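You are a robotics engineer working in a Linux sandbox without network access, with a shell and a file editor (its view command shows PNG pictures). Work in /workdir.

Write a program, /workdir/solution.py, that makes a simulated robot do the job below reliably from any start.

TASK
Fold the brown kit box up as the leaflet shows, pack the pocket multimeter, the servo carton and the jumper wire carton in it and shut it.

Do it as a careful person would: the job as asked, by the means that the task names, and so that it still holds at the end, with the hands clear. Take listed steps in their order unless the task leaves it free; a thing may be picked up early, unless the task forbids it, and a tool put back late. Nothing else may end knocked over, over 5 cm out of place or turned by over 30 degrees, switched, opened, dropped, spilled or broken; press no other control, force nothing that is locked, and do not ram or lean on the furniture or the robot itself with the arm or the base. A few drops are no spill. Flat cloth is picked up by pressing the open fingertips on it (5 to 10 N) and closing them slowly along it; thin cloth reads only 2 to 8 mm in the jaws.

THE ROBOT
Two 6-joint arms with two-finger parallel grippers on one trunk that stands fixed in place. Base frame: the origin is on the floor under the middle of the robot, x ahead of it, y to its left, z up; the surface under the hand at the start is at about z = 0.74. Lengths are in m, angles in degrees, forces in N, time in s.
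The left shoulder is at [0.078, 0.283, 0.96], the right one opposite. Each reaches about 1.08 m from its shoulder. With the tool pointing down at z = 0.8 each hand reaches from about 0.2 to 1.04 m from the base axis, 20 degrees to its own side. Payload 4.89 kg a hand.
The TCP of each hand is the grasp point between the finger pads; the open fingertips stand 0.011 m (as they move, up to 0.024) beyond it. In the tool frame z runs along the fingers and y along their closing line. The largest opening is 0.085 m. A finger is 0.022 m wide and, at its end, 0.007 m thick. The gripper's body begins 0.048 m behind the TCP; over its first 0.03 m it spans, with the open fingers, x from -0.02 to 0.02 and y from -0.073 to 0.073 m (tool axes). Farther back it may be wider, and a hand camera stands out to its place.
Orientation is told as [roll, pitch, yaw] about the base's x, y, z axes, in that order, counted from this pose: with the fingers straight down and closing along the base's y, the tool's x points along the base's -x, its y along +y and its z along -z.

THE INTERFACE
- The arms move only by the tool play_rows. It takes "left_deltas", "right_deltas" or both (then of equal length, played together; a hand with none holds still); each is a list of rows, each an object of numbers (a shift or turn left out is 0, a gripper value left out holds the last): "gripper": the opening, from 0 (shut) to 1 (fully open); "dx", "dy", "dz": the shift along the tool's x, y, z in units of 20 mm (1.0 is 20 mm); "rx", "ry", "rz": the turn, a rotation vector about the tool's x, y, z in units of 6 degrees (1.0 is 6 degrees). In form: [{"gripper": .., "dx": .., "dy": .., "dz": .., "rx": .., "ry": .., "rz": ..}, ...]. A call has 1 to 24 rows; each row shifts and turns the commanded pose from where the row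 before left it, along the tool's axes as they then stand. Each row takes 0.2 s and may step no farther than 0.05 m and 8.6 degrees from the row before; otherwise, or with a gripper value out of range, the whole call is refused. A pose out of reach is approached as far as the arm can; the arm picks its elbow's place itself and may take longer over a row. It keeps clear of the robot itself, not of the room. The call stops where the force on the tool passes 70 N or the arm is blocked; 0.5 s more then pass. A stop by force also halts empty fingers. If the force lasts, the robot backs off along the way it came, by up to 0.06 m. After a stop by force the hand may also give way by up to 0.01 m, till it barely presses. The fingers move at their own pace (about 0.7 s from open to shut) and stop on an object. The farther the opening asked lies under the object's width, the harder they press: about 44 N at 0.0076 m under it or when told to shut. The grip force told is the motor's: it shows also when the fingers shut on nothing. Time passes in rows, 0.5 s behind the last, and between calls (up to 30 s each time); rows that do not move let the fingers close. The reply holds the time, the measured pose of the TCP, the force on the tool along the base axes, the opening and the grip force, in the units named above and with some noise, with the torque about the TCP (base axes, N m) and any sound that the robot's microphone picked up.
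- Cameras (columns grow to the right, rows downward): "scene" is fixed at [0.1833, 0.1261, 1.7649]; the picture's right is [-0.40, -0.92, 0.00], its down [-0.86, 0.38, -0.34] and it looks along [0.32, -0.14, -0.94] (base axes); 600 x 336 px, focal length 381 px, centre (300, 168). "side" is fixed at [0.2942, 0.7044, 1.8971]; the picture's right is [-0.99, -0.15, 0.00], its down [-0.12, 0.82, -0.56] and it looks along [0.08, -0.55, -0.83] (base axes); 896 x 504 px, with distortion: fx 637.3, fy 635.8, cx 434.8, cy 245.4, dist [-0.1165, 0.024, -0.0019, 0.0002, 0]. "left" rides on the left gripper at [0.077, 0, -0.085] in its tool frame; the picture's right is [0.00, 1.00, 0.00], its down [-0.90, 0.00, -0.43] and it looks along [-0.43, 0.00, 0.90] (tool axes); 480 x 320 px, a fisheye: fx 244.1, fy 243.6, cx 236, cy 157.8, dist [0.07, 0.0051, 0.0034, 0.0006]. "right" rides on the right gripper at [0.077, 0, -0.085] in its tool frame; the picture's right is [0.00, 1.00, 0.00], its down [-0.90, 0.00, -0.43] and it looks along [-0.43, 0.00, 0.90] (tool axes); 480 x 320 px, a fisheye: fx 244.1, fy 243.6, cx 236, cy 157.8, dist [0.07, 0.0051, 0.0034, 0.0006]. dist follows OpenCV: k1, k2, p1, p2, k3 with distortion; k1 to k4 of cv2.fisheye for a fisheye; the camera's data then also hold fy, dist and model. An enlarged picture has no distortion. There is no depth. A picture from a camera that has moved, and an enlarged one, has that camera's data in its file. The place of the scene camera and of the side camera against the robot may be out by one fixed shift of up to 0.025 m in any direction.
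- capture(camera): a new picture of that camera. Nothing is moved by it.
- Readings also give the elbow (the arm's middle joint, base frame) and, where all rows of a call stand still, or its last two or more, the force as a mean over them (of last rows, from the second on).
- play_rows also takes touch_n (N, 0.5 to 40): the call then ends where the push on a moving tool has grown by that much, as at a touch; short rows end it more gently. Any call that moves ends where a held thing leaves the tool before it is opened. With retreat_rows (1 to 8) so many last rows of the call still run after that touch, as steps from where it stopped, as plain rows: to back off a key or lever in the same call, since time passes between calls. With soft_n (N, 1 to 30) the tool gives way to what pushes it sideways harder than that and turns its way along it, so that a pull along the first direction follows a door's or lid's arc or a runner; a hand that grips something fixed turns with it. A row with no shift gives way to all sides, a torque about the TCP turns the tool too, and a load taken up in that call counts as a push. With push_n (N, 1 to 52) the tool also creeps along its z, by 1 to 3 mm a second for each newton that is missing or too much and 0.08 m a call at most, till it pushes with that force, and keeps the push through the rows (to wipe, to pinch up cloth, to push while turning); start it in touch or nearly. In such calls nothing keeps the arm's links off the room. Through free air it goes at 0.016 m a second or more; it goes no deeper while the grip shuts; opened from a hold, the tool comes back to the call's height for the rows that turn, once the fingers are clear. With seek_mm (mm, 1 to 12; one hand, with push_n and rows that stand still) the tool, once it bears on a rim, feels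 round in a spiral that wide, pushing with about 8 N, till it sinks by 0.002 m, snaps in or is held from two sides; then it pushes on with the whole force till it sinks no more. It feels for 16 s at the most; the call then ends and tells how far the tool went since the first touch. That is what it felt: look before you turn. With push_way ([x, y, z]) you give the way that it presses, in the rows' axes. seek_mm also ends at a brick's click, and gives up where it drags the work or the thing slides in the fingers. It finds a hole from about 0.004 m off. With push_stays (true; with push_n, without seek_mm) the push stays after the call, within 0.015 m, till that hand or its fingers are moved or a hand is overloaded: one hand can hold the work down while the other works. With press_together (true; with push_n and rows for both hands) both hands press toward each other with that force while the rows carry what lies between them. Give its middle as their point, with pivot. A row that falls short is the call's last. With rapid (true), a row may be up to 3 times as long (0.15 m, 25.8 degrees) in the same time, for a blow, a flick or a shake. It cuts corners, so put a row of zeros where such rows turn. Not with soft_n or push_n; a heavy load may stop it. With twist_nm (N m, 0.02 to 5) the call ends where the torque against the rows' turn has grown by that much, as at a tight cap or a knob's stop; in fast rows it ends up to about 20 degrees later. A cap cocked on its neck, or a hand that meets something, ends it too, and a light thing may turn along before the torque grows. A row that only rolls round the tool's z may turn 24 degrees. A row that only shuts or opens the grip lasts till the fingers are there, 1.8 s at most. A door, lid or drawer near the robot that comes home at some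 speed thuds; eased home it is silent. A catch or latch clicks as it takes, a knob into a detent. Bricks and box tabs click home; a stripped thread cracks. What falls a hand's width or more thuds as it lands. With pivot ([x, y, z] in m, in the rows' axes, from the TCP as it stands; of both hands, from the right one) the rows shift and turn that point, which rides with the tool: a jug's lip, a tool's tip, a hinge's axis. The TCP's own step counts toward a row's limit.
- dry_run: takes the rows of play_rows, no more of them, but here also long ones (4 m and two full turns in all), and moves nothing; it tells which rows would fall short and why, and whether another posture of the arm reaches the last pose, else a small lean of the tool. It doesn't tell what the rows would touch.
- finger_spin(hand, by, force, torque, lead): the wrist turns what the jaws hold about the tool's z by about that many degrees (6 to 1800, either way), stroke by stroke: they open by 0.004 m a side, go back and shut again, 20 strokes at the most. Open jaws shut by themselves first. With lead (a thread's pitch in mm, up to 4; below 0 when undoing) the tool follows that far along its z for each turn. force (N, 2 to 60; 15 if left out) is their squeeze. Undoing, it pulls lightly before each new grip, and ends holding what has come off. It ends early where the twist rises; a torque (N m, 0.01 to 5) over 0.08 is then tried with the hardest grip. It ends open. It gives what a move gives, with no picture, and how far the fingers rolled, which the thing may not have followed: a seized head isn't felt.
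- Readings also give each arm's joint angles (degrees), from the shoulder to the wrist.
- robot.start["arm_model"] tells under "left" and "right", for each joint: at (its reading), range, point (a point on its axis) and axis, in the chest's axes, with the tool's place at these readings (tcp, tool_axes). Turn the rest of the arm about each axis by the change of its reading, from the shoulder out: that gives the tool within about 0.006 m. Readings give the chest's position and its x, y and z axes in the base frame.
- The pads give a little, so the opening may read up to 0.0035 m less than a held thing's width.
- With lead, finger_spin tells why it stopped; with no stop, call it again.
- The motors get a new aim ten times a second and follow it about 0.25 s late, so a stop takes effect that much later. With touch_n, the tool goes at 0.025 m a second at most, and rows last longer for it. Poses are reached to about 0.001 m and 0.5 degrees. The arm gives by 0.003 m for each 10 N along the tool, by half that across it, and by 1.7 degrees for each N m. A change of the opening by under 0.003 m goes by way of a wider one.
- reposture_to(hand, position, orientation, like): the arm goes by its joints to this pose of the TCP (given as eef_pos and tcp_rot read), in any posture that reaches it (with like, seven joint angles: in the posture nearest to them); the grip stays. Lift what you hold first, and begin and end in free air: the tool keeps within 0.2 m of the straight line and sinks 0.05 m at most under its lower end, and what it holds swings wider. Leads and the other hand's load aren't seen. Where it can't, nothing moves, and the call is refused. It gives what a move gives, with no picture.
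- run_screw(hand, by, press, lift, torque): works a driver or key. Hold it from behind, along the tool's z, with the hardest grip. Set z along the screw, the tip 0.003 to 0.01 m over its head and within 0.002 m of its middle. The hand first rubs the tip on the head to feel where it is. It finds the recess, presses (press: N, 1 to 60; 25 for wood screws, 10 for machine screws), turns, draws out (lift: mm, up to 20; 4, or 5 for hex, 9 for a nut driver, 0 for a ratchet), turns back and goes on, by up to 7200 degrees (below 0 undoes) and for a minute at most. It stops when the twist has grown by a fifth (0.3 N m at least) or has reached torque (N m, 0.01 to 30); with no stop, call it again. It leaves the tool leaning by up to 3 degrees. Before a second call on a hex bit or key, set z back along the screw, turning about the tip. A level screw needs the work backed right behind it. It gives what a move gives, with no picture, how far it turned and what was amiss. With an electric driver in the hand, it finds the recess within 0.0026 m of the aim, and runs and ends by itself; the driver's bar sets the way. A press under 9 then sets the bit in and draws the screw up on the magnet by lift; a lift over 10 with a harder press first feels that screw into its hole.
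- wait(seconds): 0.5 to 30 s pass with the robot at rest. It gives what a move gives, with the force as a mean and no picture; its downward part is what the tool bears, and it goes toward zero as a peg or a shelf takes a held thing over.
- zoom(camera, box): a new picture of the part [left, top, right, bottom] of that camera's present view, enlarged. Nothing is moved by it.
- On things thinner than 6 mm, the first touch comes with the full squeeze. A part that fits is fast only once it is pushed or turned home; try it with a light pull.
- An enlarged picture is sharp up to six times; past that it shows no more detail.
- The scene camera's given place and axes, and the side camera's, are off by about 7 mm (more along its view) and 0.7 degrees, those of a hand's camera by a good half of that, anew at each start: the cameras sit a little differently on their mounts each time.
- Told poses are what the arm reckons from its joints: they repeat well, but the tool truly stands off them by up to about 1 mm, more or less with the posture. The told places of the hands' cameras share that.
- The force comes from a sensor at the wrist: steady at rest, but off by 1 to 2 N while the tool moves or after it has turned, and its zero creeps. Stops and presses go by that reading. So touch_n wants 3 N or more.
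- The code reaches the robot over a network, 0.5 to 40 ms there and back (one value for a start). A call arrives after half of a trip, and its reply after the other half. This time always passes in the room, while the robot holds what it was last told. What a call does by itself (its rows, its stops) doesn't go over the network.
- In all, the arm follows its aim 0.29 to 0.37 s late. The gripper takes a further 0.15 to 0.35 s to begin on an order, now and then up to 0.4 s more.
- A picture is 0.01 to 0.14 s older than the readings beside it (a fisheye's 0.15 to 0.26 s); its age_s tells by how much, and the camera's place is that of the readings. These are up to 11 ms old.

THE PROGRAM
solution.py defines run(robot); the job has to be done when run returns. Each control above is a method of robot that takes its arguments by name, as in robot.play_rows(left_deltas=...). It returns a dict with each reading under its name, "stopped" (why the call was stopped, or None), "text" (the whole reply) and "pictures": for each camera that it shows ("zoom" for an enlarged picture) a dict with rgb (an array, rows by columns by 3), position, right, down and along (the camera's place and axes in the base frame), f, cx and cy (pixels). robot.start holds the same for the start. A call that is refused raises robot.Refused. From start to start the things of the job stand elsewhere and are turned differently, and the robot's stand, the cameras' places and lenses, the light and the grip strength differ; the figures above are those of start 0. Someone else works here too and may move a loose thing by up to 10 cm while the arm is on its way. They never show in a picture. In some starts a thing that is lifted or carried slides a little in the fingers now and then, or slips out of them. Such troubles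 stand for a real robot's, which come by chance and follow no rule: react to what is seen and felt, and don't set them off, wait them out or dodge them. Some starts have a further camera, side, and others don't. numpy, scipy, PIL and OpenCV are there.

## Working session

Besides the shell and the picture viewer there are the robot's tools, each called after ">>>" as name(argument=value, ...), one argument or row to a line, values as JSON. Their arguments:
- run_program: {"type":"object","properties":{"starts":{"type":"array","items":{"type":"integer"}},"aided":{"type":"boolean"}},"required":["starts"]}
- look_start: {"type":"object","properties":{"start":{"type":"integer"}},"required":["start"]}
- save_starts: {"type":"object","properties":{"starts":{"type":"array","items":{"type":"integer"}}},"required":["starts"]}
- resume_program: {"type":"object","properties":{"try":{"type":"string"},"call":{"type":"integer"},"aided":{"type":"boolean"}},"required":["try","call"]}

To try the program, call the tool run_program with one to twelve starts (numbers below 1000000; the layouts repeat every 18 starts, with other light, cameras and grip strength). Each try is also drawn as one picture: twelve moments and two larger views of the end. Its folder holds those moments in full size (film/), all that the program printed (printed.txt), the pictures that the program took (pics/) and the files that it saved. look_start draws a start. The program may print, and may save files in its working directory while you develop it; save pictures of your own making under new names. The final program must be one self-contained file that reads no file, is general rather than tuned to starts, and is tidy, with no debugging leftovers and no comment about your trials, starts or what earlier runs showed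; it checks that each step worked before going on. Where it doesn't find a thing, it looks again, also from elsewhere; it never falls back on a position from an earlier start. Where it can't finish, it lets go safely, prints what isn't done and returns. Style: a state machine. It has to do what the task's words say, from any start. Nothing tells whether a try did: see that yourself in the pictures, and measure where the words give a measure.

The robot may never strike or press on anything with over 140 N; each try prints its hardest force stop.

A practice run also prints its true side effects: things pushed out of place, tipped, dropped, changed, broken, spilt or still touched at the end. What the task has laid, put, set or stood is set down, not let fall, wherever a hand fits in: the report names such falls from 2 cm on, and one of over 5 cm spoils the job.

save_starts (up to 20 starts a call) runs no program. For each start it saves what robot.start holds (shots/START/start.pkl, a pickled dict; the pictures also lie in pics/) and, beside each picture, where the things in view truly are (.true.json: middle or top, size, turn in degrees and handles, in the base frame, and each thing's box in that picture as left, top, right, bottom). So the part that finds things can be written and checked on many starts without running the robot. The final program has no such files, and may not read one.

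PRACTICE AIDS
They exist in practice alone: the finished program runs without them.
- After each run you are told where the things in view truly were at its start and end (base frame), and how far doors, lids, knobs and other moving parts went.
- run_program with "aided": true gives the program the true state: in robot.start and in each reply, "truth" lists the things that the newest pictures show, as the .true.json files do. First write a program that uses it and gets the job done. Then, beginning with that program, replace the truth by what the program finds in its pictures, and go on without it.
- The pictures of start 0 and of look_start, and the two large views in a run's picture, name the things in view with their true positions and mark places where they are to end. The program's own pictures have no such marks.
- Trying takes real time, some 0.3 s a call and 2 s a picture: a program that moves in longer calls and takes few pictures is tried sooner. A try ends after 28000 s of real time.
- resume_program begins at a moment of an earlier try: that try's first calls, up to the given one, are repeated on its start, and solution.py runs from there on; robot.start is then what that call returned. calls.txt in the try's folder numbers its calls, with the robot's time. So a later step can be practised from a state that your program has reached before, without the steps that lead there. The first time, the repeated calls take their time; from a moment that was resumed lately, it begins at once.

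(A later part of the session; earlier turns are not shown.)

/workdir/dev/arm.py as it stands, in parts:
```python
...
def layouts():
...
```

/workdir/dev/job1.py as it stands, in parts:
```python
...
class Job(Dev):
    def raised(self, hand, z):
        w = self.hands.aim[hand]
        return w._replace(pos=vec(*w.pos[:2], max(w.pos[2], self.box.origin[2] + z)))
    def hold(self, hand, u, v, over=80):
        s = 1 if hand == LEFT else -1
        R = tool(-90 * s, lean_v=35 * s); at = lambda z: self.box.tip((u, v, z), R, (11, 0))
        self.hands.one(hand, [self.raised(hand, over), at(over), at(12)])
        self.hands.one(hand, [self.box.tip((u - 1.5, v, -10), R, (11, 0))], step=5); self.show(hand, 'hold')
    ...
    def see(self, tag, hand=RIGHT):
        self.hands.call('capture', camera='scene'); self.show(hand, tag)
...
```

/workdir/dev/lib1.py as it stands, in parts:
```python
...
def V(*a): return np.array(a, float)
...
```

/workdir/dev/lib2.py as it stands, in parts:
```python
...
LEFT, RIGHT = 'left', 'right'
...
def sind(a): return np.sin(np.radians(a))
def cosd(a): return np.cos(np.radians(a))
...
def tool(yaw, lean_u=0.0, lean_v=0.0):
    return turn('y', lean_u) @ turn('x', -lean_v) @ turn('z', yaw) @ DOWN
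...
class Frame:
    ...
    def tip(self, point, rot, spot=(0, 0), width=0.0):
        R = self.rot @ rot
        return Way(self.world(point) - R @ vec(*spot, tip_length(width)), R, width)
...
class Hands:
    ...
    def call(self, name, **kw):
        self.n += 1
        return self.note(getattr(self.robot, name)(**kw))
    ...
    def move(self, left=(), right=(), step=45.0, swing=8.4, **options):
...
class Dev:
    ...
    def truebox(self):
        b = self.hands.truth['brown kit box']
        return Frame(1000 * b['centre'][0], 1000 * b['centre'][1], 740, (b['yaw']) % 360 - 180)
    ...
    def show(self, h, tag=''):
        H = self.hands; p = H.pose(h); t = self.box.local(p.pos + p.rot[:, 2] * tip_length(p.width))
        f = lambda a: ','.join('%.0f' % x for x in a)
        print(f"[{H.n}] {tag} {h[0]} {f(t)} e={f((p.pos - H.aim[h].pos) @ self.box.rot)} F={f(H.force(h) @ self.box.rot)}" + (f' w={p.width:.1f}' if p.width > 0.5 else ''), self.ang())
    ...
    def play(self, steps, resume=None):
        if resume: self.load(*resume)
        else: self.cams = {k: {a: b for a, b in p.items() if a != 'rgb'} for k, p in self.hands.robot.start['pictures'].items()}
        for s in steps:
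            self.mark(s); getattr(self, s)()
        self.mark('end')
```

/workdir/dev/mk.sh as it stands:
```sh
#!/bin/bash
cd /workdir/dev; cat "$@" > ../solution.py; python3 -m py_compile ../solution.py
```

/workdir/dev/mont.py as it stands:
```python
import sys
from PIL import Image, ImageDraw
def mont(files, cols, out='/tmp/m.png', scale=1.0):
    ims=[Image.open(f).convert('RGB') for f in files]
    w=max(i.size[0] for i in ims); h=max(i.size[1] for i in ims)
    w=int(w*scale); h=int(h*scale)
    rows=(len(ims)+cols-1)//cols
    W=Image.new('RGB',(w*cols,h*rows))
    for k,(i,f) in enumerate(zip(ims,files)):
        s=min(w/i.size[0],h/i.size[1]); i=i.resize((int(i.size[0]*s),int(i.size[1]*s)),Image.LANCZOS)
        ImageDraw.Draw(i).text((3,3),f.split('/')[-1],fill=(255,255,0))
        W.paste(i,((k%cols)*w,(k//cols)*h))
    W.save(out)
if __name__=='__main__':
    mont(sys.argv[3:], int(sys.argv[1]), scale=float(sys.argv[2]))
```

View /tmp/m.png

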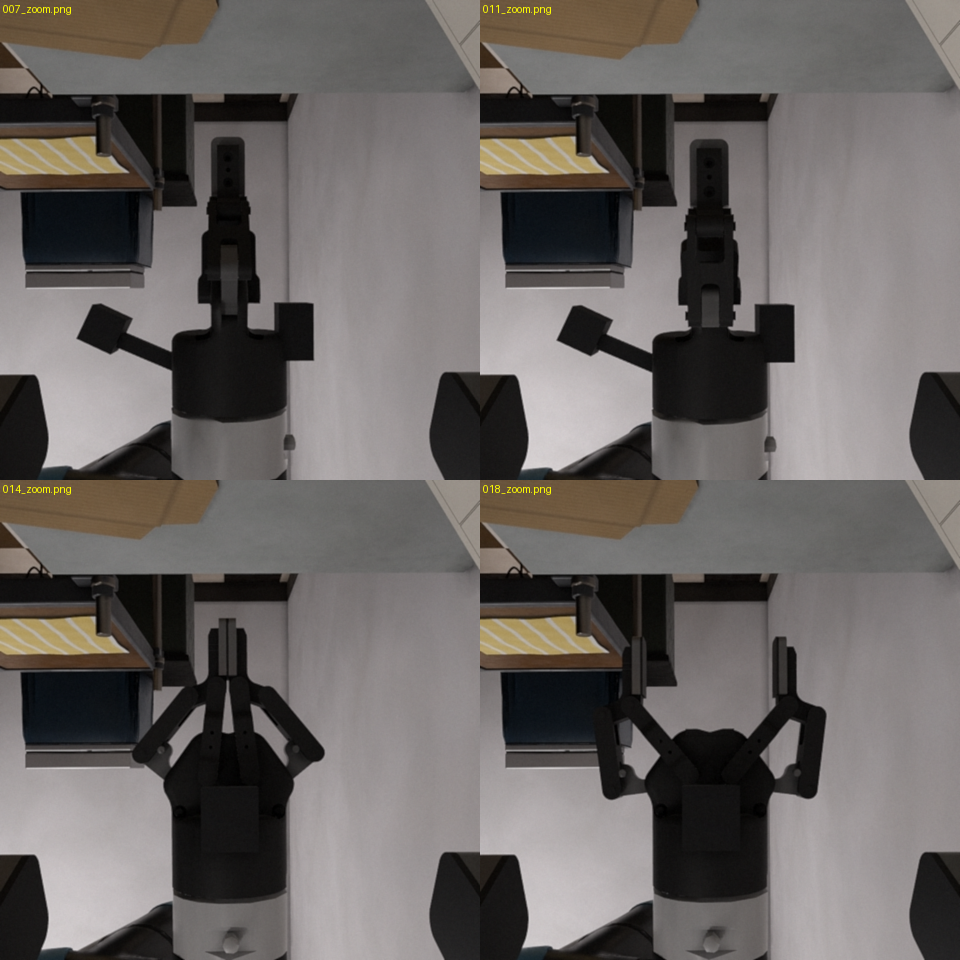

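```bash
cd /workdir; ls runs/002_start0/pics runs/003_start0/pics | grep png | head -40; ls /tmp/*.png | head -30
```

```text
000_left.png
000_right.png
000_scene.png
000_side.png
001_zoom.png
002_zoom.png
003_zoom.png
004_zoom.png
005_zoom.png
006_zoom.png
007_zoom.png
000_left.png
000_right.png
000_scene.png
000_side.png
003_right.png
006_right.png
008_right.png
010_right.png
013_right.png
028_zoom.png
/tmp/leaf.png
/tmp/m.png
/tmp/m0.png
/tmp/m1.png
/tmp/m2.png
```

View /tmp/leaf.png

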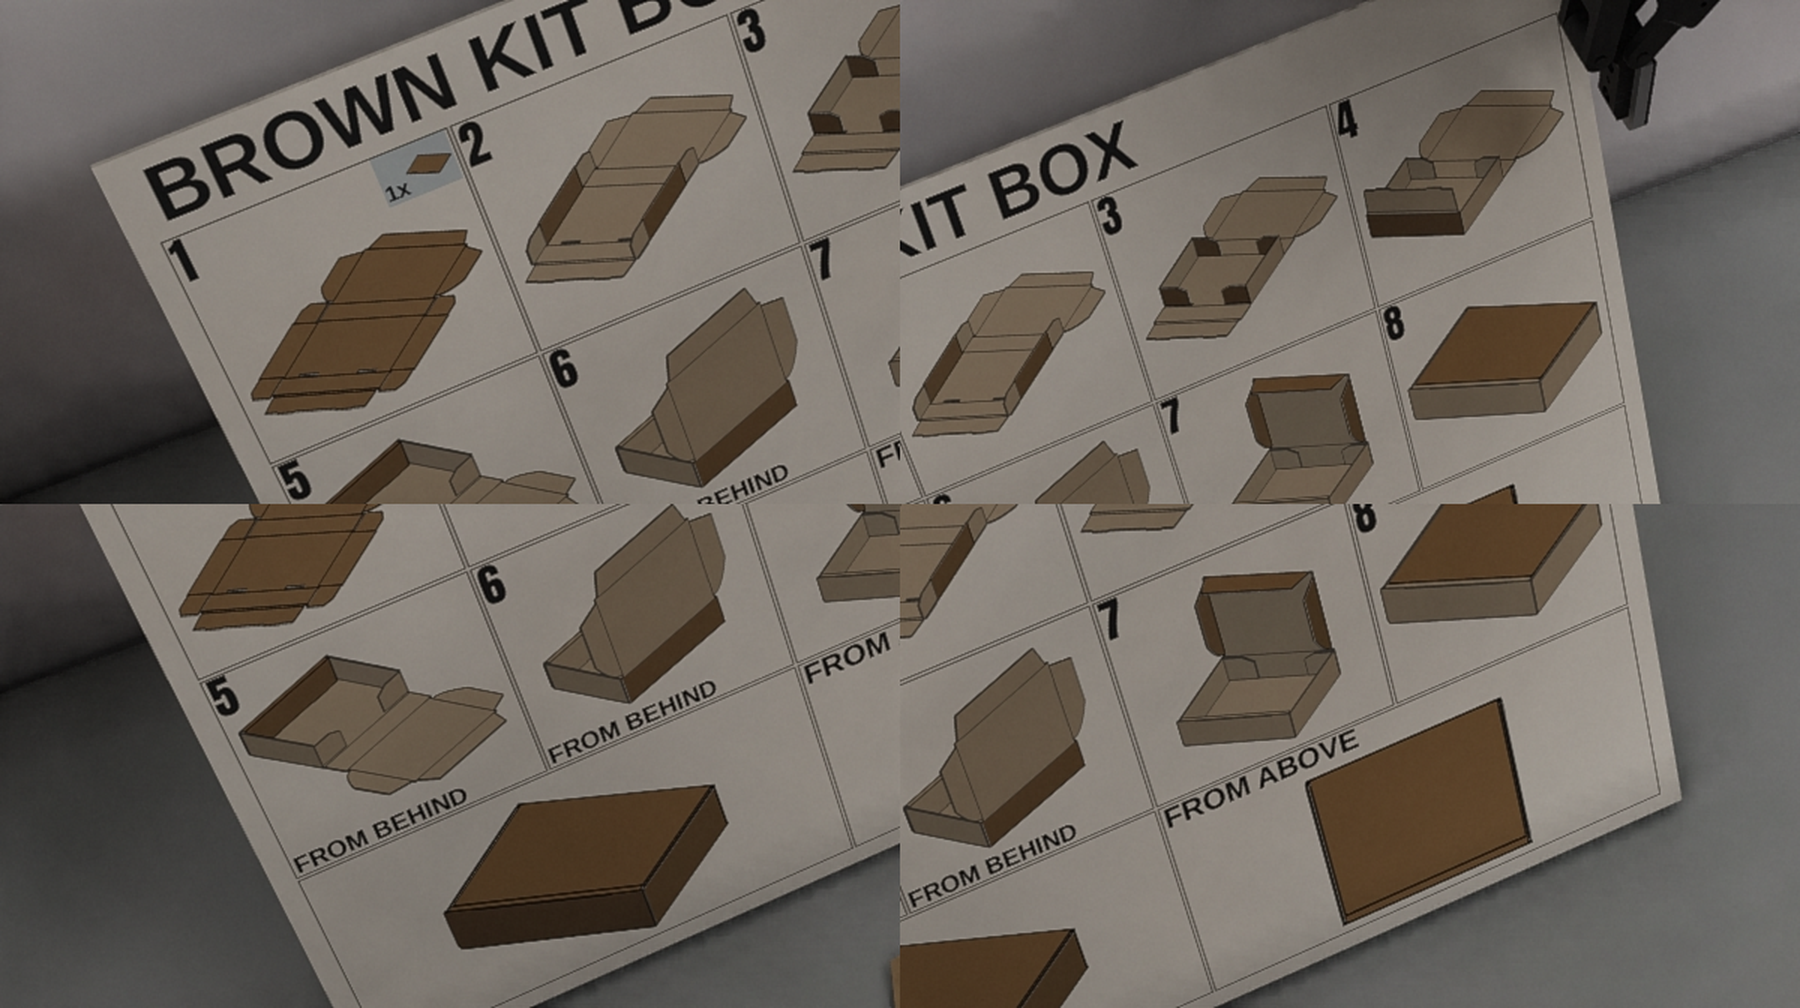

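```bash
cd /workdir/dev; cat >> job1.py <<'E'
    def slide(self):
        H = self.hands
        H.call('capture', camera=LEFT); self.box = self.truebox()
        H.move([], [self.raised(RIGHT, 110)]); H.move([], [self.box.tip((0, -250, 110), tool(90))])
        H.move([self.box.tip((0, 78, 130), tool(-180), width=30), self.box.tip((0, 78, 20), tool(-180), width=30)])
        H.move([self.box.tip((0, 78, 20), tool(-180))] * 6)
        self.box = Frame(*self.goal2, 740, 0)
        H.move([self.box.tip((0, 78, 21), tool(-180))], step=20)
        H.move([self.box.tip((0, 78, 21), tool(-180), width=30)] * 4); H.move([self.box.tip((0, 78, 120), tool(-180), width=30), self.box.tip((0, 0, 120), tool(-90), width=0)])
        H.call('capture', camera=LEFT); self.show(LEFT, 'moved')
        if not hasattr(self, 'fake'): self.box = self.truebox()
    def back(self):
        H = self.hands
        def T(x, z): return self.box.tip((0, -282.5 - x, z), tool(90), (-11, 0))
        H.move([], [T(46, 110)])
        self.hold(LEFT, 0, -190, 110)
        H.move([], [T(46, 6)]); H.move([], [T(46, 0.3), T(34, 0.3)], step=3)
        H.move([], [T(34 * cosd(a), 34 * sind(a) + 0.3) for a in range(5, 46, 5)]); self.show(RIGHT, 'pried')
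        def G(v, z, lean, w): return self.box.tip((0, v, z), tool(0, lean_v=lean), (0, -w / 2), w)
        H.move([], [T(37, 27), T(50, 27), T(50, 60), G(-345, 60, -45, 30)])
        H.move([self.raised(LEFT, 110)]); self.hold(LEFT, 0, -5, 110); H.call('capture', camera=RIGHT); self.show(RIGHT, 'ready')
        H.move([], [G(-335, 7, -45, 30)]); H.move([], [G(-312, 6.5, -45, 30), G(-296, 11, -45, 30)], step=6); self.show(RIGHT, 'under')
        def C(a, pull=0):
            lean = np.interp(a, [0, 90], [-45, 20]); r = 201 + pull
            return self.box.tip((0, -81.5 - r * cosd(a) + 17 * sind(lean), 1.5 + r * sind(a) + 17 * cosd(lean)), tool(0, lean_v=lean), (0, 0), 0)
        H.move([], [G(-296, 11, -45, 15)] * 3 + [C(0)] * 5); self.see('pinched')
        for a0, a1 in ((0, 30), (30, 60), (60, 92)):
            H.move([], [C(a, 1.5) for a in np.linspace(a0, a1, 7)[1:]], step=20); self.see(f'up {a1}')
        for a0, a1 in ((92, 40), (40, 15), (15, 0)):
            H.move([], [C(a, 1) for a in np.linspace(a0, a1, 5)[1:]], step=25); self.see(f'down {a1}')
        H.call('wait', seconds=6); self.see('flat')
        H.move([self.raised(LEFT, 40)], step=8); H.move([self.raised(LEFT, 160)]); self.see('base free')
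        H.call('wait', seconds=5); self.see('base free')
E
cat > r.py <<'E'
STEPS = ['place', 'front', 'slide', 'back']
Job.goal2 = (420, -40)
def run(robot):
    j = Job(robot); j.play(STEPS[2:], (29, 'end'))
E
./mk.sh lib2.py job1.py r.py; python3 fake.py 0 -v | tail -2
```

```text
   slide: jump=-10(l5@27) lim=-134(l5@31) table=63(rcam@25) leaf=164(lcam@30) trunk=212(rkn@25) self=76(rw3-fore@25) gap=140(fa-fa@25)
   back: jump=-9(r3@36) lim=-143(l5@40) table=23(rkn@46) leaf=160(lkn@35) trunk=180(lw2@42) self=76(lw3-fore@42) gap=71(box-box@38)
```

>>> resume_program(
  try="029_start0",
  call=96,
  aided=true,
)

```text
start 0: the program ran to its end; ended at 289 s after 43 calls; force stops 0; side effects: homebox flap is still touched; picture: runs/034_start0/film.png
truly, at the start (base frame, m): brown kit box middle [0.416, -0.117, 0.741], turned 162.0 degrees; pocket multimeter middle [0.303, 0.266, 0.748], turned -105.0 degrees; brown kit box inside top [0.416, -0.118, 0.743], turned 162.0 degrees; servo carton middle [0.414, 0.177, 0.75], turned 75.0 degrees; jumper wire carton middle [0.548, 0.143, 0.748], turned -132.0 degrees; box leaflet middle [0.729, -0.027, 0.873], turned -87.0 degrees; brown kit box left back ear middle [0.504, -0.255, 0.741], turned to 0.0 degrees (shut 90.0, open 0.0); wiring chart middle [0.747, 0.585, 0.915], turned -90.0 degrees; brown kit box left side middle [0.536, -0.154, 0.741], turned to 0.0 degrees (shut 90.0, open 0.0); yellow patch plug middle [0.45, 0.328, 0.746], turned -90.0 degrees; yellow patch plug middle [0.45, 0.418, 0.746], turned -90.0 degrees; blue patch plug middle [0.45, 0.473, 0.746], turned -90.0 degrees; brown kit box left lid wing middle [0.463, -0.351, 0.741], turned to 0.0 degrees (shut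 90.0, open 0.0); brown kit box left front ear middle [0.568, -0.052, 0.741], turned to -0.0 degrees (shut 90.0, open 0.0); yellow patch lead middle [0.349, 0.373, 0.743]; blue patch plug middle [0.45, 0.563, 0.746], turned -90.0 degrees
truly, at the end (base frame, m): brown kit box middle [0.42, -0.047, 0.742], turned 180.0 degrees; pocket multimeter middle [0.303, 0.266, 0.748], turned -105.0 degrees; brown kit box inside top [0.42, -0.048, 0.744], turned 180.0 degrees; servo carton middle [0.414, 0.177, 0.75], turned 75.0 degrees; jumper wire carton middle [0.548, 0.143, 0.748], turned -132.0 degrees; brown kit box lid flap middle [0.419, -0.343, 0.763], turned to 42.3 degrees (shut 90.0, open 0.0); brown kit box lid middle [0.42, -0.253, 0.746], turned to 0.1 degrees (shut 90.0, open 0.0); brown kit box wall top middle [0.42, 0.032, 0.791], turned to 88.6 degrees (shut 90.0, open 0.0); brown kit box inner wall middle [0.42, 0.028, 0.767], turned to 90.6 degrees (shut 90.0, open 0.0); brown kit box right lid wing middle [0.304, -0.256, 0.747], turned to 0.3 degrees (shut 90.0, open 0.0); brown kit box front wall middle [0.42, 0.035, 0.767], turned to 89.4 degrees (shut 90.0, open 0.0); brown kit box left lid wing middle [0.535, -0.256, 0.747], turned to 0.3 degrees (shut 90.0, open 0.0); brown kit box right front ear middle [0.348, 0.032, 0.767], turned to 89.6 degrees (shut 90.0, open 0.0); brown kit box right side middle [0.319, -0.046, 0.766], turned to 90.1 degrees (shut 90.0, open 0.0); brown kit box left side middle [0.522, -0.047, 0.766], turned to 90.1 degrees (shut 90.0, open 0.0); brown kit box right back ear middle [0.345, -0.126, 0.765], turned to 86.6 degrees (shut 90.0, open 0.0)
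truly, parts that move: brown kit box left back ear turns from 90 (shut) to 0 (open) degrees: 0 at the start, 0 to 89.4 on the way, 87 at the end; brown kit box left side turns from 90 (shut) to 0 (open) degrees: 0 at the start, 0 to 90.1 on the way, 90.1 at the end; brown kit box left lid wing turns from 90 (shut) to 0 (open) degrees: 0 at the start, 0 to 0.3 on the way, 0.3 at the end; brown kit box left front ear turns from 90 (shut) to 0 (open) degrees: -0 at the start, -0 to 89.6 on the way, 89.6 at the end; brown kit box back wall turns from 90 (shut) to 0 (open) degrees: 0.4 at the start, -0.1 to 87.3 on the way, 2.7 at the end; brown kit box right back ear turns from 90 (shut) to 0 (open) degrees: 86.5 at the start, 86.5 to 89.4 on the way, 86.6 at the end; brown kit box wall top turns from 90 (shut) to 0 (open) degrees: 89.9 at the start, 88.6 to 90 on the way, 88.6 at the end; brown kit box right side turns from 90 (shut) to 0 (open) degrees: 90.1 at the start, 90.1 to 90.1 on the way, 90.1 at the end
== slide call=96 t=217.0
[105] moved l -0,1,120 e=-0,1,0 F=-2,5,1 innerwall=91 walltop=89 box=-1,1,1,y0,t0
== back call=105 t=234.5
[108] hold l -0,-199,9 e=1,1,13 F=-4,10,24 box=0,0,1,y0,t0
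[111] pried r -0,-323,27 e=-0,-5,2 F=-5,-21,10 lidflap=41 box=0,1,2,y0,t0
[115] hold l -0,-14,9 e=1,0,13 F=-5,6,29 lidflap=15 box=0,1,1,y0,t0
[116] ready r -1,-334,70 e=-0,-0,-1 F=2,1,1 w=30.0 
[118] under r -1,-286,20 e=-1,-0,-1 F=2,-1,-0 w=30.0 lid=2 bwall=2 lidflap=20
[120] pinched r -1,-290,12 e=-1,4,-2 F=2,15,1 w=2.7 lidflap=42 box=0,-1,1,y0,t0 bwall=0
[122] up 30 r -2,-259,114 e=-2,5,-5 F=1,12,-10 w=2.7 lid=8 bwall=25 lidflap=32 box=0,-2,1,y0,t0
[124] up 60 r -2,-181,186 e=-2,2,-7 F=2,7,-16 w=3.1 Lbear=88 lid=7 bwall=56 lidflap=25 Rbear=88 box=0,-3,2,y0,t0
[126] up 92 r 0,-69,216 e=0,-0,-4 F=3,-3,-20 w=2.7 Lbear=89 lid=5 bwall=87 lidflap=15 Rbear=89 box=1,-1,4,y0,t2
[128] down 40 r -1,-236,146 e=-1,5,-2 F=0,17,-14 w=3.1 Lbear=87 bwall=42 lidflap=30 Rbear=87 box=0,-4,1,y0,t0 lid=0
[130] down 15 r -1,-282,70 e=-1,4,2 F=1,17,-4 w=2.7 bwall=18 lidflap=37 box=1,-4,1,y0,t0
[132] down 0 r -0,-293,16 e=-0,3,2 F=2,14,0 w=2.7 bwall=3 lidflap=41
[134] flat r -0,-293,16 e=-0,2,2 F=2,13,0 w=2.7 bwall=2 lidflap=42
[137] base free r -0,-297,16 e=-0,-1,3 F=1,1,1 w=2.7 bwall=3 box=1,-8,2,y0,t0
[139] base free r -0,-297,16 e=-0,-1,3 F=1,2,1 w=2.7 
== end call=139 t=288.6
```

```bash
cd /workdir; python3 dev/mont.py 4 0.75 $(for i in 1 2 3 4 5 6 7 8 9 10 11 12 13 14 15 16; do ls shots/$i/pics/*scene.png; done); cat dev/cam.py
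```

```text
import numpy as np, cv2, json
from PIL import Image
def load(f):
    p=json.load(open(f.replace('.png','.json'))); p['rgb']=np.array(Image.open(f).convert('RGB')); return p
def project(p, P):
    P=np.asarray(P,float); d=P-np.array(p['position'])
    x=d@np.array(p['right']); y=d@np.array(p['down']); z=d@np.array(p['along'])
    m=p.get('model'); f=p['f']; fy=p.get('fy',f)
    if m=='fisheye':
        r=np.hypot(x,y)+1e-12; t=np.arctan2(r,z); k=p['dist']; t2=t*t
        s=t*(1+t2*(k[0]+t2*(k[1]+t2*(k[2]+t2*k[3]))))/r; u,v=x*s,y*s
    else:
        u,v=x/z,y/z
        if m:
            k1,k2,p1,p2,k3=p['dist']; r2=u*u+v*v; s=1+r2*(k1+r2*(k2+r2*k3))
            u,v=u*s+2*p1*u*v+p2*(r2+2*u*u), v*s+p1*(r2+2*v*v)+2*p2*u*v
    return np.stack([p['cx']+f*u,p['cy']+fy*v],-1)
def ortho(p, o, ex, ey, nx, ny):
    X,Y=np.meshgrid(np.arange(nx),np.arange(ny))
    P=o+X[...,None]*ex+Y[...,None]*ey
    uv=project(p,P).astype(np.float32)-0.5
    return cv2.remap(p['rgb'],uv[...,0],uv[...,1],cv2.INTER_CUBIC)
```

View /tmp/m.png

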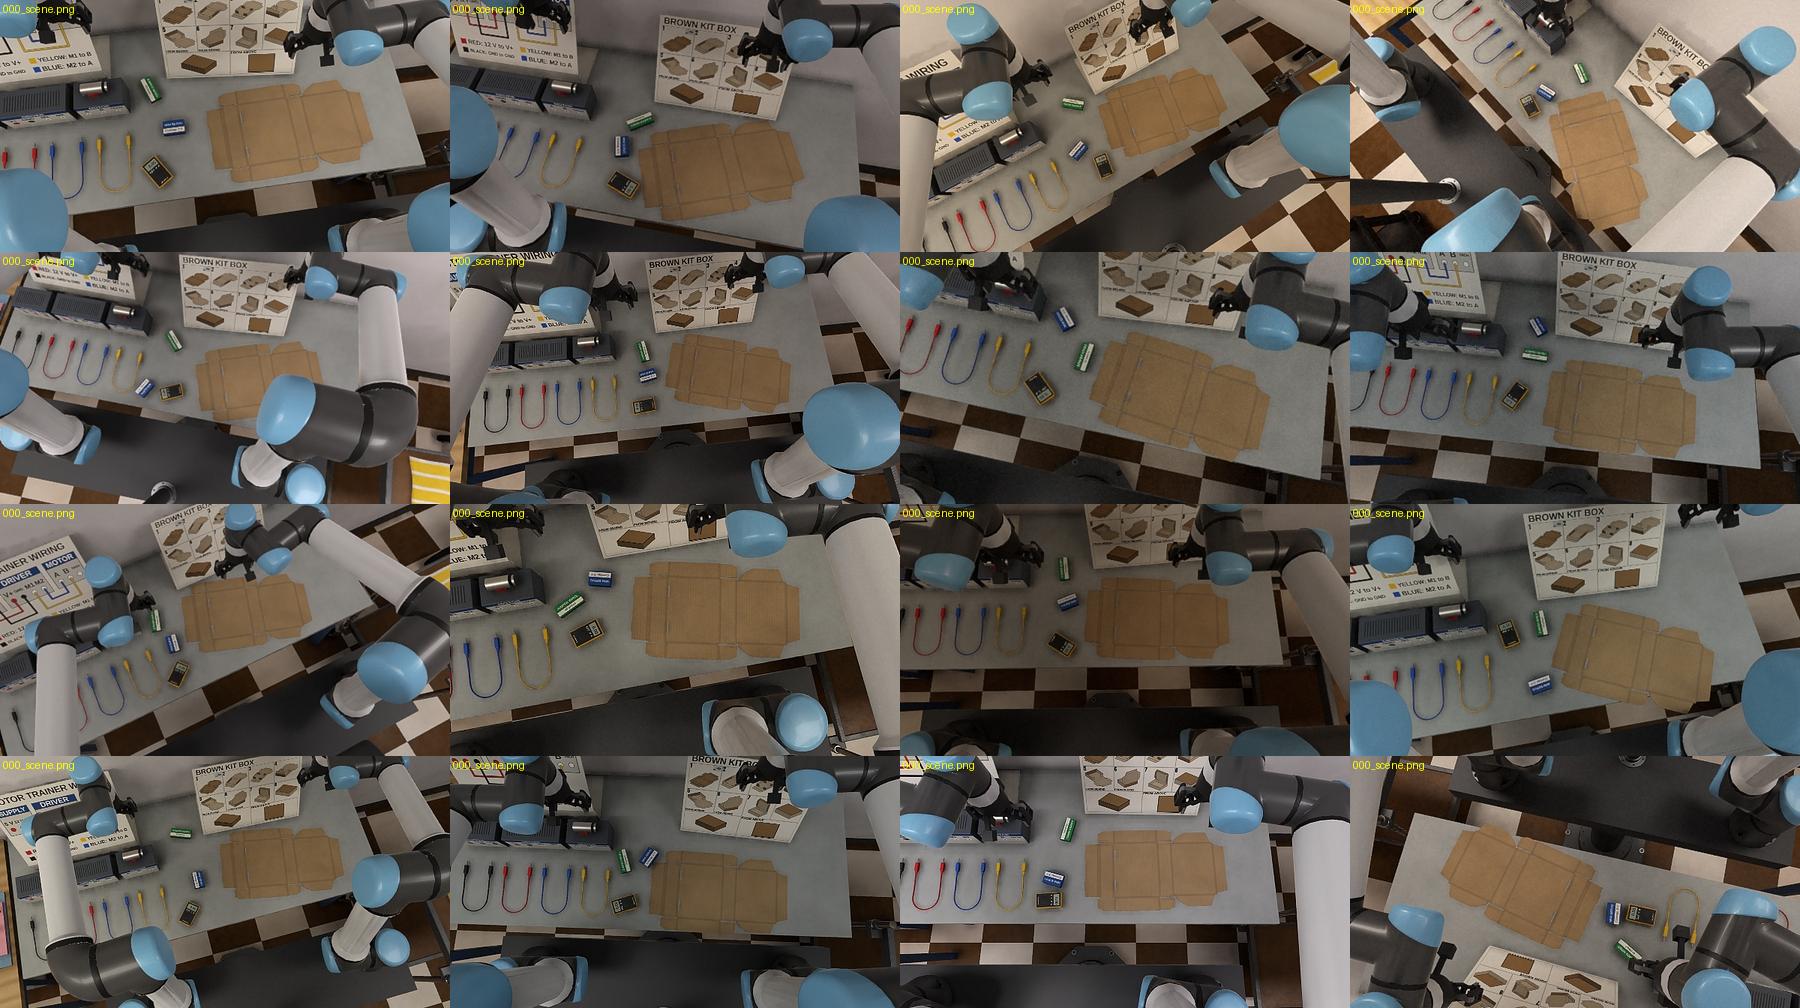

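```bash
cd /workdir/dev; cat > room.py <<'E'
from arm import *
import json
names = ('pocket multimeter', 'servo carton', 'jumper wire carton')
def pts(t):
    c = 1000 * V(*t['centre'][:2]); a = np.radians(t.get('yaw', 0)); R = np.array([[np.cos(a), -np.sin(a)], [np.sin(a), np.cos(a)]]); s = 500 * V(*t['size'][:2])
    g = np.array([(x, y) for x in np.linspace(-1, 1, 41) for y in np.linspace(-1, 1, 41)]) * s
    return c, R, s, c + g @ R.T
for n, th in enumerate(layouts()):
    out = []
    for k in names:
        c, R, s, _ = pts(th[k]); res = []
        for ax in (0, 1):
            if s[ax] > 40: continue
            best = (99, '')
            for o in names:
                if o == k: continue
                P = (pts(th[o])[3] - c) @ R; m = np.abs(P[:, 1 - ax]) < 14
                if m.any(): best = min(best, (np.abs(P[m, ax]).min() - s[ax], o[0]))
            res.append(f'{2*s[ax]:.0f}:{best[0]:.0f}{best[1]}')
        out.append(k[:5] + ' ' + ' '.join(res))
    print(n, ' | '.join(out))
print({k: {a: b for a, b in th[k].items()} for k in names})
E
python3 room.py
cat > r.py <<'E'
STEPS = ['place', 'sides']
def run(robot):
    j = Job(robot); T = j.hands.truth
    ymin = min([t['centre'][1] - np.hypot(*t['size'][:2]) / 2 for k, t in T.items() if k in ('pocket multimeter', 'servo carton', 'jumper wire carton')])
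    j.goal = (1000 * T['box leaflet']['centre'][0] - 96.5 - 205, min(1000 * ymin - 215, -130)); print(j.goal)
    j.play(STEPS)
E
./mk.sh lib2.py job1.py r.py
```

```text
0 pocke 54:99 | servo 66:99 44:88j | jumpe 38:99
1 pocke 54:99 | servo 66:99 44:99 | jumpe 38:99
2 pocke 54:99 | servo 66:51p 44:99 | jumpe 38:99
3 pocke 54:99 | servo 66:99 44:42p | jumpe 38:99
4 pocke 54:33s | servo 66:99 44:34p | jumpe 38:99
5 pocke 54:99 | servo 66:99 44:49p | jumpe 38:99
6 pocke 54:68s | servo 66:99 44:41j | jumpe 38:99
7 pocke 54:87j | servo 66:63j 44:99 | jumpe 38:99
8 pocke 54:99 | servo 66:71j 44:99 | jumpe 38:50s
9 pocke 54:99 | servo 66:35p 44:99 | jumpe 38:99
10 pocke 54:55j | servo 66:99 44:99 | jumpe 38:55p
11 pocke 54:99 | servo 66:99 44:66j | jumpe 38:99
12 pocke 54:63j | servo 66:99 44:99 | jumpe 38:63p
13 pocke 54:99 | servo 66:99 44:99 | jumpe 38:99
14 pocke 54:99 | servo 66:99 44:99 | jumpe 38:38s
15 pocke 54:26s | servo 66:99 44:24p | jumpe 38:99
16 pocke 54:76j | servo 66:66j 44:18p | jumpe 38:83p
17 pocke 54:99 | servo 66:99 44:60j | jumpe 38:99
{'pocket multimeter': {'name': 'pocket multimeter', 'centre': [0.342, 0.15, 0.748], 'size': [0.054, 0.09, 0.017], 'yaw': -134.0, 'tilt': 0, 'foot_top_z': [0.74, 0.757], 'box': [158, -68, 235, 9]}, 'servo carton': {'name': 'servo carton', 'centre': [0.476, 0.164, 0.75], 'size': [0.066, 0.044, 0.021], 'yaw': 120.0, 'tilt': 0, 'foot_top_z': [0.74, 0.761], 'box': [179, 41, 237, 94]}, 'jumper wire carton': {'name': 'jumper wire carton', 'centre': [0.598, 0.186, 0.748], 'size': [0.086, 0.038, 0.017], 'yaw': -172.0, 'tilt': 0, 'foot_top_z': [0.74, 0.757], 'box': [209, 118, 242, 175]}}
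```

>>> run_program(
  starts=[8,9,11],
  aided=true,
)

```text
start 8: the program ran to its end; ended at 70 s after 24 calls; force stops 0; side effects: homebox is still touched; picture: runs/035_start8/film.png
truly, at the start (base frame, m): brown kit box middle [0.451, -0.09, 0.741], turned 177.0 degrees; pocket multimeter middle [0.452, 0.201, 0.748], turned 61.0 degrees; brown kit box inside top [0.451, -0.092, 0.743], turned 177.0 degrees; servo carton middle [0.714, 0.157, 0.75], turned -145.0 degrees; jumper wire carton middle [0.605, 0.152, 0.748], turned -94.0 degrees; brown kit box left back ear middle [0.571, -0.201, 0.741], turned to 0.0 degrees (shut 90.0, open 0.0); brown kit box left lid wing middle [0.557, -0.305, 0.741], turned to 0.0 degrees (shut 90.0, open 0.0); box leaflet middle [0.779, -0.122, 0.873], turned -93.0 degrees; brown kit box left side middle [0.577, -0.096, 0.741], turned to 0.0 degrees (shut 90.0, open 0.0); brown kit box back wall middle [0.446, -0.196, 0.741], turned to -0.0 degrees (shut 90.0, open 0.0); brown kit box lid middle [0.441, -0.296, 0.741], turned to 0.0 degrees (shut 90.0, open 0.0); yellow patch plug middle [0.5, 0.368, 0.746], turned -90.0 degrees; blue patch plug middle [0.5, 0.423, 0.746], turned -90.0 degrees; yellow patch plug middle [0.5, 0.278, 0.746], turned -90.0 degrees; brown kit box lid flap middle [0.437, -0.392, 0.741], turned to 0.0 degrees (shut 90.0, open 0.0); yellow patch lead middle [0.399, 0.323, 0.743]
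truly, at the end (base frame, m): brown kit box middle [0.474, -0.122, 0.741], turned 180.0 degrees; pocket multimeter middle [0.452, 0.201, 0.748], turned 61.0 degrees; brown kit box inside top [0.474, -0.124, 0.743], turned 180.0 degrees; servo carton middle [0.714, 0.157, 0.75], turned -145.0 degrees; jumper wire carton middle [0.605, 0.152, 0.748], turned -94.0 degrees; brown kit box left side middle [0.574, -0.122, 0.766], turned to 92.0 degrees (shut 90.0, open 0.0); brown kit box back wall middle [0.473, -0.228, 0.742], turned to 0.3 degrees (shut 90.0, open 0.0); brown kit box right side middle [0.372, -0.122, 0.766], turned to 90.8 degrees (shut 90.0, open 0.0); brown kit box left front ear middle [0.59, -0.019, 0.766], turned to -32.1 degrees (shut 90.0, open 0.0); brown kit box front wall middle [0.474, -0.016, 0.742], turned to 0.1 degrees (shut 90.0, open 0.0); brown kit box right back ear middle [0.359, -0.224, 0.766], turned to -28.2 degrees (shut 90.0, open 0.0); brown kit box left back ear middle [0.588, -0.224, 0.766], turned to -32.1 degrees (shut 90.0, open 0.0); brown kit box wall top middle [0.474, 0.011, 0.742], turned to -0.1 degrees (shut 90.0, open 0.0); brown kit box right front ear middle [0.359, -0.018, 0.766], turned to -28.2 degrees (shut 90.0, open 0.0); box leaflet middle [0.779, -0.122, 0.873], turned -93.0 degrees; brown kit box inner wall middle [0.474, 0.038, 0.742], turned to 0.1 degrees (shut 90.0, open 0.0)
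truly, parts that move: brown kit box left back ear turns from 90 (shut) to 0 (open) degrees: 0 at the start, -60.7 to 0.1 on the way, -32.1 at the end; brown kit box left lid wing turns from 90 (shut) to 0 (open) degrees: 0 at the start, 0 to 0.2 on the way, 0.2 at the end; brown kit box left side turns from 90 (shut) to 0 (open) degrees: 0 at the start, 0 to 155.3 on the way, 92 at the end; brown kit box back wall turns from 90 (shut) to 0 (open) degrees: -0 at the start, -0.1 to 0.3 on the way, 0.3 at the end; brown kit box lid turns from 90 (shut) to 0 (open) degrees: 0 at the start, -0.3 to 0 on the way, -0.3 at the end; brown kit box lid flap turns from 90 (shut) to 0 (open) degrees: 0 at the start, 0 to 0.1 on the way, 0.1 at the end; brown kit box inner wall turns from 90 (shut) to 0 (open) degrees: -0 at the start, -0 to 0.1 on the way, 0.1 at the end; brown kit box wall top turns from 90 (shut) to 0 (open) degrees: -0 at the start, -0.1 to -0 on the way, -0.1 at the end
(477.5, -130)
== place call=0 t=0.0
[4]  l -0,156,5 e=-0,2,5 F=-2,6,14 box=-4,9,2,y0,t0
[4]  r -1,-178,5 e=-0,1,5 F=-6,2,19 
== sides call=6 t=10.9
[8] hold r -0,-0,9 e=1,0,13 F=-6,-1,38 box=0,0,1,y0,t0
[12] pried l -148,21,30 e=-5,1,0 F=-14,4,4 Rside=38 box=2,0,1,y-1,t0
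[15] over l -77,21,20 e=-1,1,3 F=-3,-0,9 Rfear=-54 Rbear=-54 Rside=153
[16] done l -129,21,90 e=-1,0,-0 F=-1,-0,-1 Rfear=-28 Rbear=-28 Rside=91
[20] pried l 147,22,34 e=5,2,4 F=14,4,7 Lside=44 box=0,0,1,y0,t0
[23] over l 78,21,19 e=2,1,3 F=4,1,7 Lbear=-61 Lside=155 Lfear=-61
[24] done l 127,21,89 e=-0,1,-1 F=-1,0,0 Lbear=-32 Lside=92 Lfear=-32
== end call=24 t=70.2

start 9: the program ran to its end; ended at 72 s after 24 calls; force stops 0; side effects: homebox is still touched; picture: runs/035_start9/film.png
truly, at the start (base frame, m): brown kit box middle [0.517, -0.127, 0.741], turned 163.0 degrees; pocket multimeter middle [0.377, 0.155, 0.748], turned -139.0 degrees; brown kit box inside top [0.516, -0.128, 0.743], turned 163.0 degrees; servo carton middle [0.494, 0.126, 0.75], turned -8.0 degrees; jumper wire carton middle [0.611, 0.151, 0.748], turned -15.0 degrees; brown kit box back wall middle [0.485, -0.227, 0.741], turned to -0.0 degrees (shut 90.0, open 0.0); brown kit box left side middle [0.637, -0.164, 0.741], turned to 0.0 degrees (shut 90.0, open 0.0); yellow patch plug middle [0.5, 0.228, 0.746], turned -90.0 degrees; brown kit box left back ear middle [0.605, -0.265, 0.741], turned to 0.0 degrees (shut 90.0, open 0.0); brown kit box front wall middle [0.549, -0.026, 0.741], turned to -0.0 degrees (shut 90.0, open 0.0); box leaflet middle [0.795, -0.19, 0.873], turned -90.0 degrees; brown kit box right side middle [0.397, -0.089, 0.741], turned to 0.0 degrees (shut 90.0, open 0.0); yellow patch plug middle [0.5, 0.318, 0.746], turned -90.0 degrees; brown kit box wall top middle [0.557, 0.0, 0.741], turned to -0.0 degrees (shut 90.0, open 0.0); brown kit box left front ear middle [0.669, -0.062, 0.741], turned to -0.0 degrees (shut 90.0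, open 0.0); brown kit box right back ear middle [0.366, -0.189, 0.741], turned to 0.0 degrees (shut 90.0, open 0.0)
truly, at the end (base frame, m): brown kit box middle [0.512, -0.129, 0.741], turned 172.0 degrees; pocket multimeter middle [0.377, 0.155, 0.748], turned -139.0 degrees; brown kit box inside top [0.512, -0.131, 0.743], turned 172.0 degrees; servo carton middle [0.494, 0.126, 0.75], turned -8.0 degrees; jumper wire carton middle [0.611, 0.151, 0.748], turned -15.0 degrees; brown kit box left side middle [0.612, -0.144, 0.766], turned to 90.6 degrees (shut 90.0, open 0.0); brown kit box back wall middle [0.497, -0.234, 0.741], turned to 0.2 degrees (shut 90.0, open 0.0); brown kit box right side middle [0.413, -0.114, 0.766], turned to 91.8 degrees (shut 90.0, open 0.0); brown kit box left front ear middle [0.641, -0.043, 0.766], turned to -26.9 degrees (shut 90.0, open 0.0); brown kit box front wall middle [0.528, -0.024, 0.742], turned to 0.0 degrees (shut 90.0, open 0.0); brown kit box right back ear middle [0.384, -0.212, 0.766], turned to -31.5 degrees (shut 90.0, open 0.0); brown kit box left back ear middle [0.609, -0.247, 0.765], turned to -26.9 degrees (shut 90.0, open 0.0); brown kit box wall top middle [0.532, 0.003, 0.742], turned to -0.1 degrees (shut 90.0, open 0.0); box leaflet middle [0.795, -0.19, 0.873], turned -90.0 degrees; brown kit box right front ear middle [0.413, -0.01, 0.766], turned to -31.5 degrees (shut 90.0, open 0.0); brown kit box inner wall middle [0.536, 0.029, 0.742], turned to 0.1 degrees (shut 90.0, open 0.0)
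truly, parts that move: brown kit box back wall turns from 90 (shut) to 0 (open) degrees: -0 at the start, -0 to 0.2 on the way, 0.2 at the end; brown kit box left side turns from 90 (shut) to 0 (open) degrees: 0 at the start, 0 to 153 on the way, 90.6 at the end; brown kit box left back ear turns from 90 (shut) to 0 (open) degrees: 0 at the start, -53.1 to 0.1 on the way, -26.9 at the end; brown kit box front wall turns from 90 (shut) to 0 (open) degrees: -0 at the start, -0 to -0 on the way, 0 at the end; brown kit box right side turns from 90 (shut) to 0 (open) degrees: 0 at the start, 0 to 154.7 on the way, 91.8 at the end; brown kit box wall top turns from 90 (shut) to 0 (open) degrees: -0 at the start, -0.1 to -0 on the way, -0.1 at the end; brown kit box left front ear turns from 90 (shut) to 0 (open) degrees: -0 at the start, -53.1 to -0 on the way, -26.9 at the end; brown kit box right back ear turns from 90 (shut) to 0 (open) degrees: 0 at the start, -58.8 to 0.1 on the way, -31.5 at the end
(493.5, -130)
== place call=0 t=0.0
[4]  l 3,154,5 e=3,0,5 F=7,4,14 box=18,1,1,y-9,t0
[4]  r -1,-180,5 e=-1,-0,5 F=-14,-2,11 
== sides call=6 t=11.9
[8] hold r -1,-1,9 e=1,0,13 F=-10,-4,32 box=0,0,1,y0,t0
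[12] pried l -147,21,32 e=-5,1,2 F=-15,4,7 Rside=41 box=2,0,1,y0,t0
[15] over l -76,20,20 e=-0,0,3 F=-3,1,7 Rside=155 Rbear=-59 Rfear=-59
[16] done l -128,20,91 e=-0,-0,1 F=-1,0,-0 Rside=92 Rbear=-32 Rfear=-32
[20] pried l 147,22,35 e=4,2,5 F=12,1,6 Lside=44 box=0,0,1,y0,t0
[23] over l 78,20,21 e=1,0,5 F=3,-0,8 Lside=153 Lbear=-53 Lfear=-53 box=0,0,1,y1,t0
[24] done l 127,20,90 e=-0,0,0 F=-1,0,-0 Lside=91 Lbear=-27 Lfear=-27
== end call=24 t=72.3

start 11: the program ran to its end; ended at 72 s after 24 calls; force stops 0; side effects: homebox is still touched; picture: runs/035_start11/film.png
truly, at the start (base frame, m): brown kit box middle [0.472, -0.124, 0.741], turned 177.0 degrees; pocket multimeter middle [0.374, 0.138, 0.748], turned 147.0 degrees; brown kit box inside top [0.471, -0.126, 0.743], turned 177.0 degrees; servo carton middle [0.528, 0.122, 0.75], turned 112.0 degrees; jumper wire carton middle [0.658, 0.142, 0.748], turned 7.0 degrees; brown kit box left back ear middle [0.591, -0.236, 0.741], turned to 0.0 degrees (shut 90.0, open 0.0); brown kit box left lid wing middle [0.575, -0.34, 0.741], turned to 0.0 degrees (shut 90.0, open 0.0); brown kit box back wall middle [0.466, -0.23, 0.741], turned to -0.0 degrees (shut 90.0, open 0.0); brown kit box lid middle [0.46, -0.33, 0.741], turned to 0.0 degrees (shut 90.0, open 0.0); box leaflet middle [0.77, -0.169, 0.873], turned -86.0 degrees; brown kit box left side middle [0.597, -0.131, 0.741], turned to 0.0 degrees (shut 90.0, open 0.0); brown kit box lid flap middle [0.455, -0.426, 0.741], turned to 0.0 degrees (shut 90.0, open 0.0); yellow patch plug middle [0.5, 0.278, 0.746], turned -90.0 degrees; brown kit box right lid wing middle [0.345, -0.327, 0.741], turned to 0.0 degrees (shut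 90.0, open 0.0); brown kit box right back ear middle [0.34, -0.222, 0.741], turned to 0.0 degrees (shut 90.0, open 0.0); brown kit box inner wall middle [0.48, 0.036, 0.741], turned to -0.0 degrees (shut 90.0, open 0.0)
truly, at the end (base frame, m): brown kit box middle [0.47, -0.132, 0.741], turned 179.0 degrees; pocket multimeter middle [0.374, 0.138, 0.748], turned 147.0 degrees; brown kit box inside top [0.47, -0.134, 0.743], turned 179.0 degrees; servo carton middle [0.528, 0.122, 0.75], turned 112.0 degrees; jumper wire carton middle [0.658, 0.142, 0.748], turned 7.0 degrees; brown kit box left side middle [0.571, -0.133, 0.766], turned to 91.5 degrees (shut 90.0, open 0.0); brown kit box back wall middle [0.469, -0.238, 0.741], turned to 0.2 degrees (shut 90.0, open 0.0); brown kit box right side middle [0.369, -0.131, 0.766], turned to 91.2 degrees (shut 90.0, open 0.0); brown kit box left front ear middle [0.587, -0.03, 0.766], turned to -30.3 degrees (shut 90.0, open 0.0); brown kit box front wall middle [0.471, -0.026, 0.742], turned to 0.0 degrees (shut 90.0, open 0.0); brown kit box right back ear middle [0.355, -0.232, 0.766], turned to -29.6 degrees (shut 90.0, open 0.0); brown kit box left back ear middle [0.584, -0.235, 0.766], turned to -30.3 degrees (shut 90.0, open 0.0); brown kit box wall top middle [0.472, 0.001, 0.742], turned to -0.1 degrees (shut 90.0, open 0.0); brown kit box right front ear middle [0.356, -0.027, 0.766], turned to -29.6 degrees (shut 90.0, open 0.0); brown kit box inner wall middle [0.472, 0.028, 0.742], turned to 0.1 degrees (shut 90.0, open 0.0); box leaflet middle [0.77, -0.169, 0.873], turned -86.0 degrees
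truly, parts that move: brown kit box left back ear turns from 90 (shut) to 0 (open) degrees: 0 at the start, -57.6 to 0.1 on the way, -30.3 at the end; brown kit box left lid wing turns from 90 (shut) to 0 (open) degrees: 0 at the start, 0 to 0 on the way, 0 at the end; brown kit box back wall turns from 90 (shut) to 0 (open) degrees: -0 at the start, -0 to 0.2 on the way, 0.2 at the end; brown kit box lid turns from 90 (shut) to 0 (open) degrees: 0 at the start, -0.1 to 0 on the way, -0.1 at the end; brown kit box left side turns from 90 (shut) to 0 (open) degrees: 0 at the start, 0 to 154.3 on the way, 91.5 at the end; brown kit box lid flap turns from 90 (shut) to 0 (open) degrees: 0 at the start, 0 to 0 on the way, 0 at the end; brown kit box right lid wing turns from 90 (shut) to 0 (open) degrees: 0 at the start, 0 to 0.1 on the way, 0.1 at the end; brown kit box right back ear turns from 90 (shut) to 0 (open) degrees: 0 at the start, -56 to 0.1 on the way, -29.6 at the end
(468.5, np.float64(-132.6610640301039))
== place call=0 t=0.0
[4]  l 3,155,5 e=2,0,5 F=7,2,11 box=2,1,1,y-1,t0
[4]  r -0,-179,5 e=0,0,5 F=-6,4,16 
== sides call=6 t=11.9
[8] hold r -1,-1,9 e=1,-1,12 F=-6,0,39 box=0,0,1,y0,t0
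[12] pried l -148,20,31 e=-6,0,1 F=-14,3,4 Rside=38 box=2,0,1,y0,t0
[15] over l -77,20,19 e=-1,-0,3 F=-3,1,8 Rbear=-56 Rfear=-56 Rside=154
[16] done l -128,21,90 e=-1,0,0 F=1,-0,-1 Rbear=-30 Rfear=-30 Rside=91
[20] pried l 148,22,34 e=5,2,4 F=13,3,6 Lside=44 box=0,0,1,y0,t0
[23] over l 78,21,20 e=2,1,4 F=6,-1,6 Lbear=-58 Lside=154 Lfear=-58
[24] done l 127,20,90 e=-1,0,-0 F=1,-1,-0 Lbear=-30 Lside=92 Lfear=-30
== end call=24 t=72.0
```

```bash
cd /workdir/dev; ls ../runs/003_start0/pics/ ../runs/035_start8/pics; cat ../runs/003_start0/pics/003_right.json | head -c 900; echo; grep -n "def run" -A30 ../runs/003_start0/solution.py | head -60
```

```text
../runs/003_start0/pics/:
000_left.json
000_left.png
000_right.json
000_right.png
000_scene.json
000_scene.png
000_side.json
000_side.png
003_right.json
003_right.png
006_right.json
006_right.png
008_right.json
008_right.png
010_right.json
010_right.png
013_right.json
013_right.png
028_zoom.json
028_zoom.png

../runs/035_start8/pics:
000_left.json
000_left.png
000_right.json
000_right.png
000_scene.json
000_scene.png
000_side.json
000_side.png
008_scene.json
008_scene.png
011_right.json
011_right.png
{"position": [0.3944, -0.1838, 1.0717], "right": [0.3089, 0.9511, -0.0025], "down": [0.9511, -0.3089, -0.0022], "along": [-0.0028, -0.0016, -1.0], "f": 244.1, "cx": 236.0, "cy": 157.8, "fy": 243.6, "dist": [0.07, 0.0051, 0.0034, 0.0006], "model": "fisheye", "age_s": 0.236}
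54:def run(robot):
55-    import os, sys
56-    print(os.getcwd(), sys.version)
57-    b = Bot(robot); c, B = b.box(); yaw = b.truth['brown kit box']['yaw'] - 180
58-    p, R = b.pose('right')
59-    r = b.go('right', [0.55, -0.28, 1.05], rpy(0,0,0), grip=1)
60-    print(r['text']); print(r.keys(), list(r.get('pictures', {})))
61-    for name, (x, y, h) in dict(all=(0, 0.07, 0.33), front=(0, -0.09, 0.17), mid=(0,0.07,0.17), lid=(0, 0.22, 0.17)).items():
62-        R = rz(yaw) @ rpy(0, 25.5, 0)
63-        cam = c + B @ V(x, y, h)
64-        r = b.go('right', cam - R @ V(0.077, 0, -0.085), R)
65-        b.show('right', name)
66-        r = b.call('capture', camera='right'); print(r['text']); print([t['name'] for t in r['truth']])
67-    r = b.go('right', [0.45,-0.2,0.9], rpy(0,0,0), grip=0); b.show('right')
68-    r = b.call('capture', camera='right')
69-    r = b.go('right', [0.45,-0.2,0.79], rpy(0,0,0), grip=0); b.show('right')
70-    r = b.go('right', [0.45,-0.2,0.75], touch_n=4); print(r['text'])
71-    r = b.call('wait', seconds=0.5); b.show('right')
72-    r = b.call('play_rows', right_deltas=[dict(dz=0.15)]); b.show('right')
73-    r = b.call('wait', seconds=0.5); b.show('right')
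74-    r = b.call('play_rows', right_deltas=[dict(dz=0.0)]*3); b.show('right')
75-    r = b.call('play_rows', right_deltas=[dict(dz=0.0)]*3); b.show('right')
76-    r = b.call('play_rows', left_deltas=[dict(dz=0.0)]*3); b.show('right')
77-    r = b.call('play_rows', right_deltas=[dict(dz=0.1)]); b.show('right')
78-    r = b.call('play_rows', right_deltas=[dict(dz=0.1)]); b.show('right')
79-    r = b.call('play_rows', right_deltas=[dict(dz=0.0)]*5, push_n=20, push_stays=True); print(r['text'])
80-    r = b.call('wait', seconds=1); b.show('right')
81-    r = b.call('zoom', camera='side', box=[380,170,520,250])
82-    r = b.go('right', [0.45,-0.2,0.9]); b.show('right')
83-    r = b.call('dry_run', right_deltas=[dict(dz=-3, rx=12)]); print(r['text']); print(r.keys())
```

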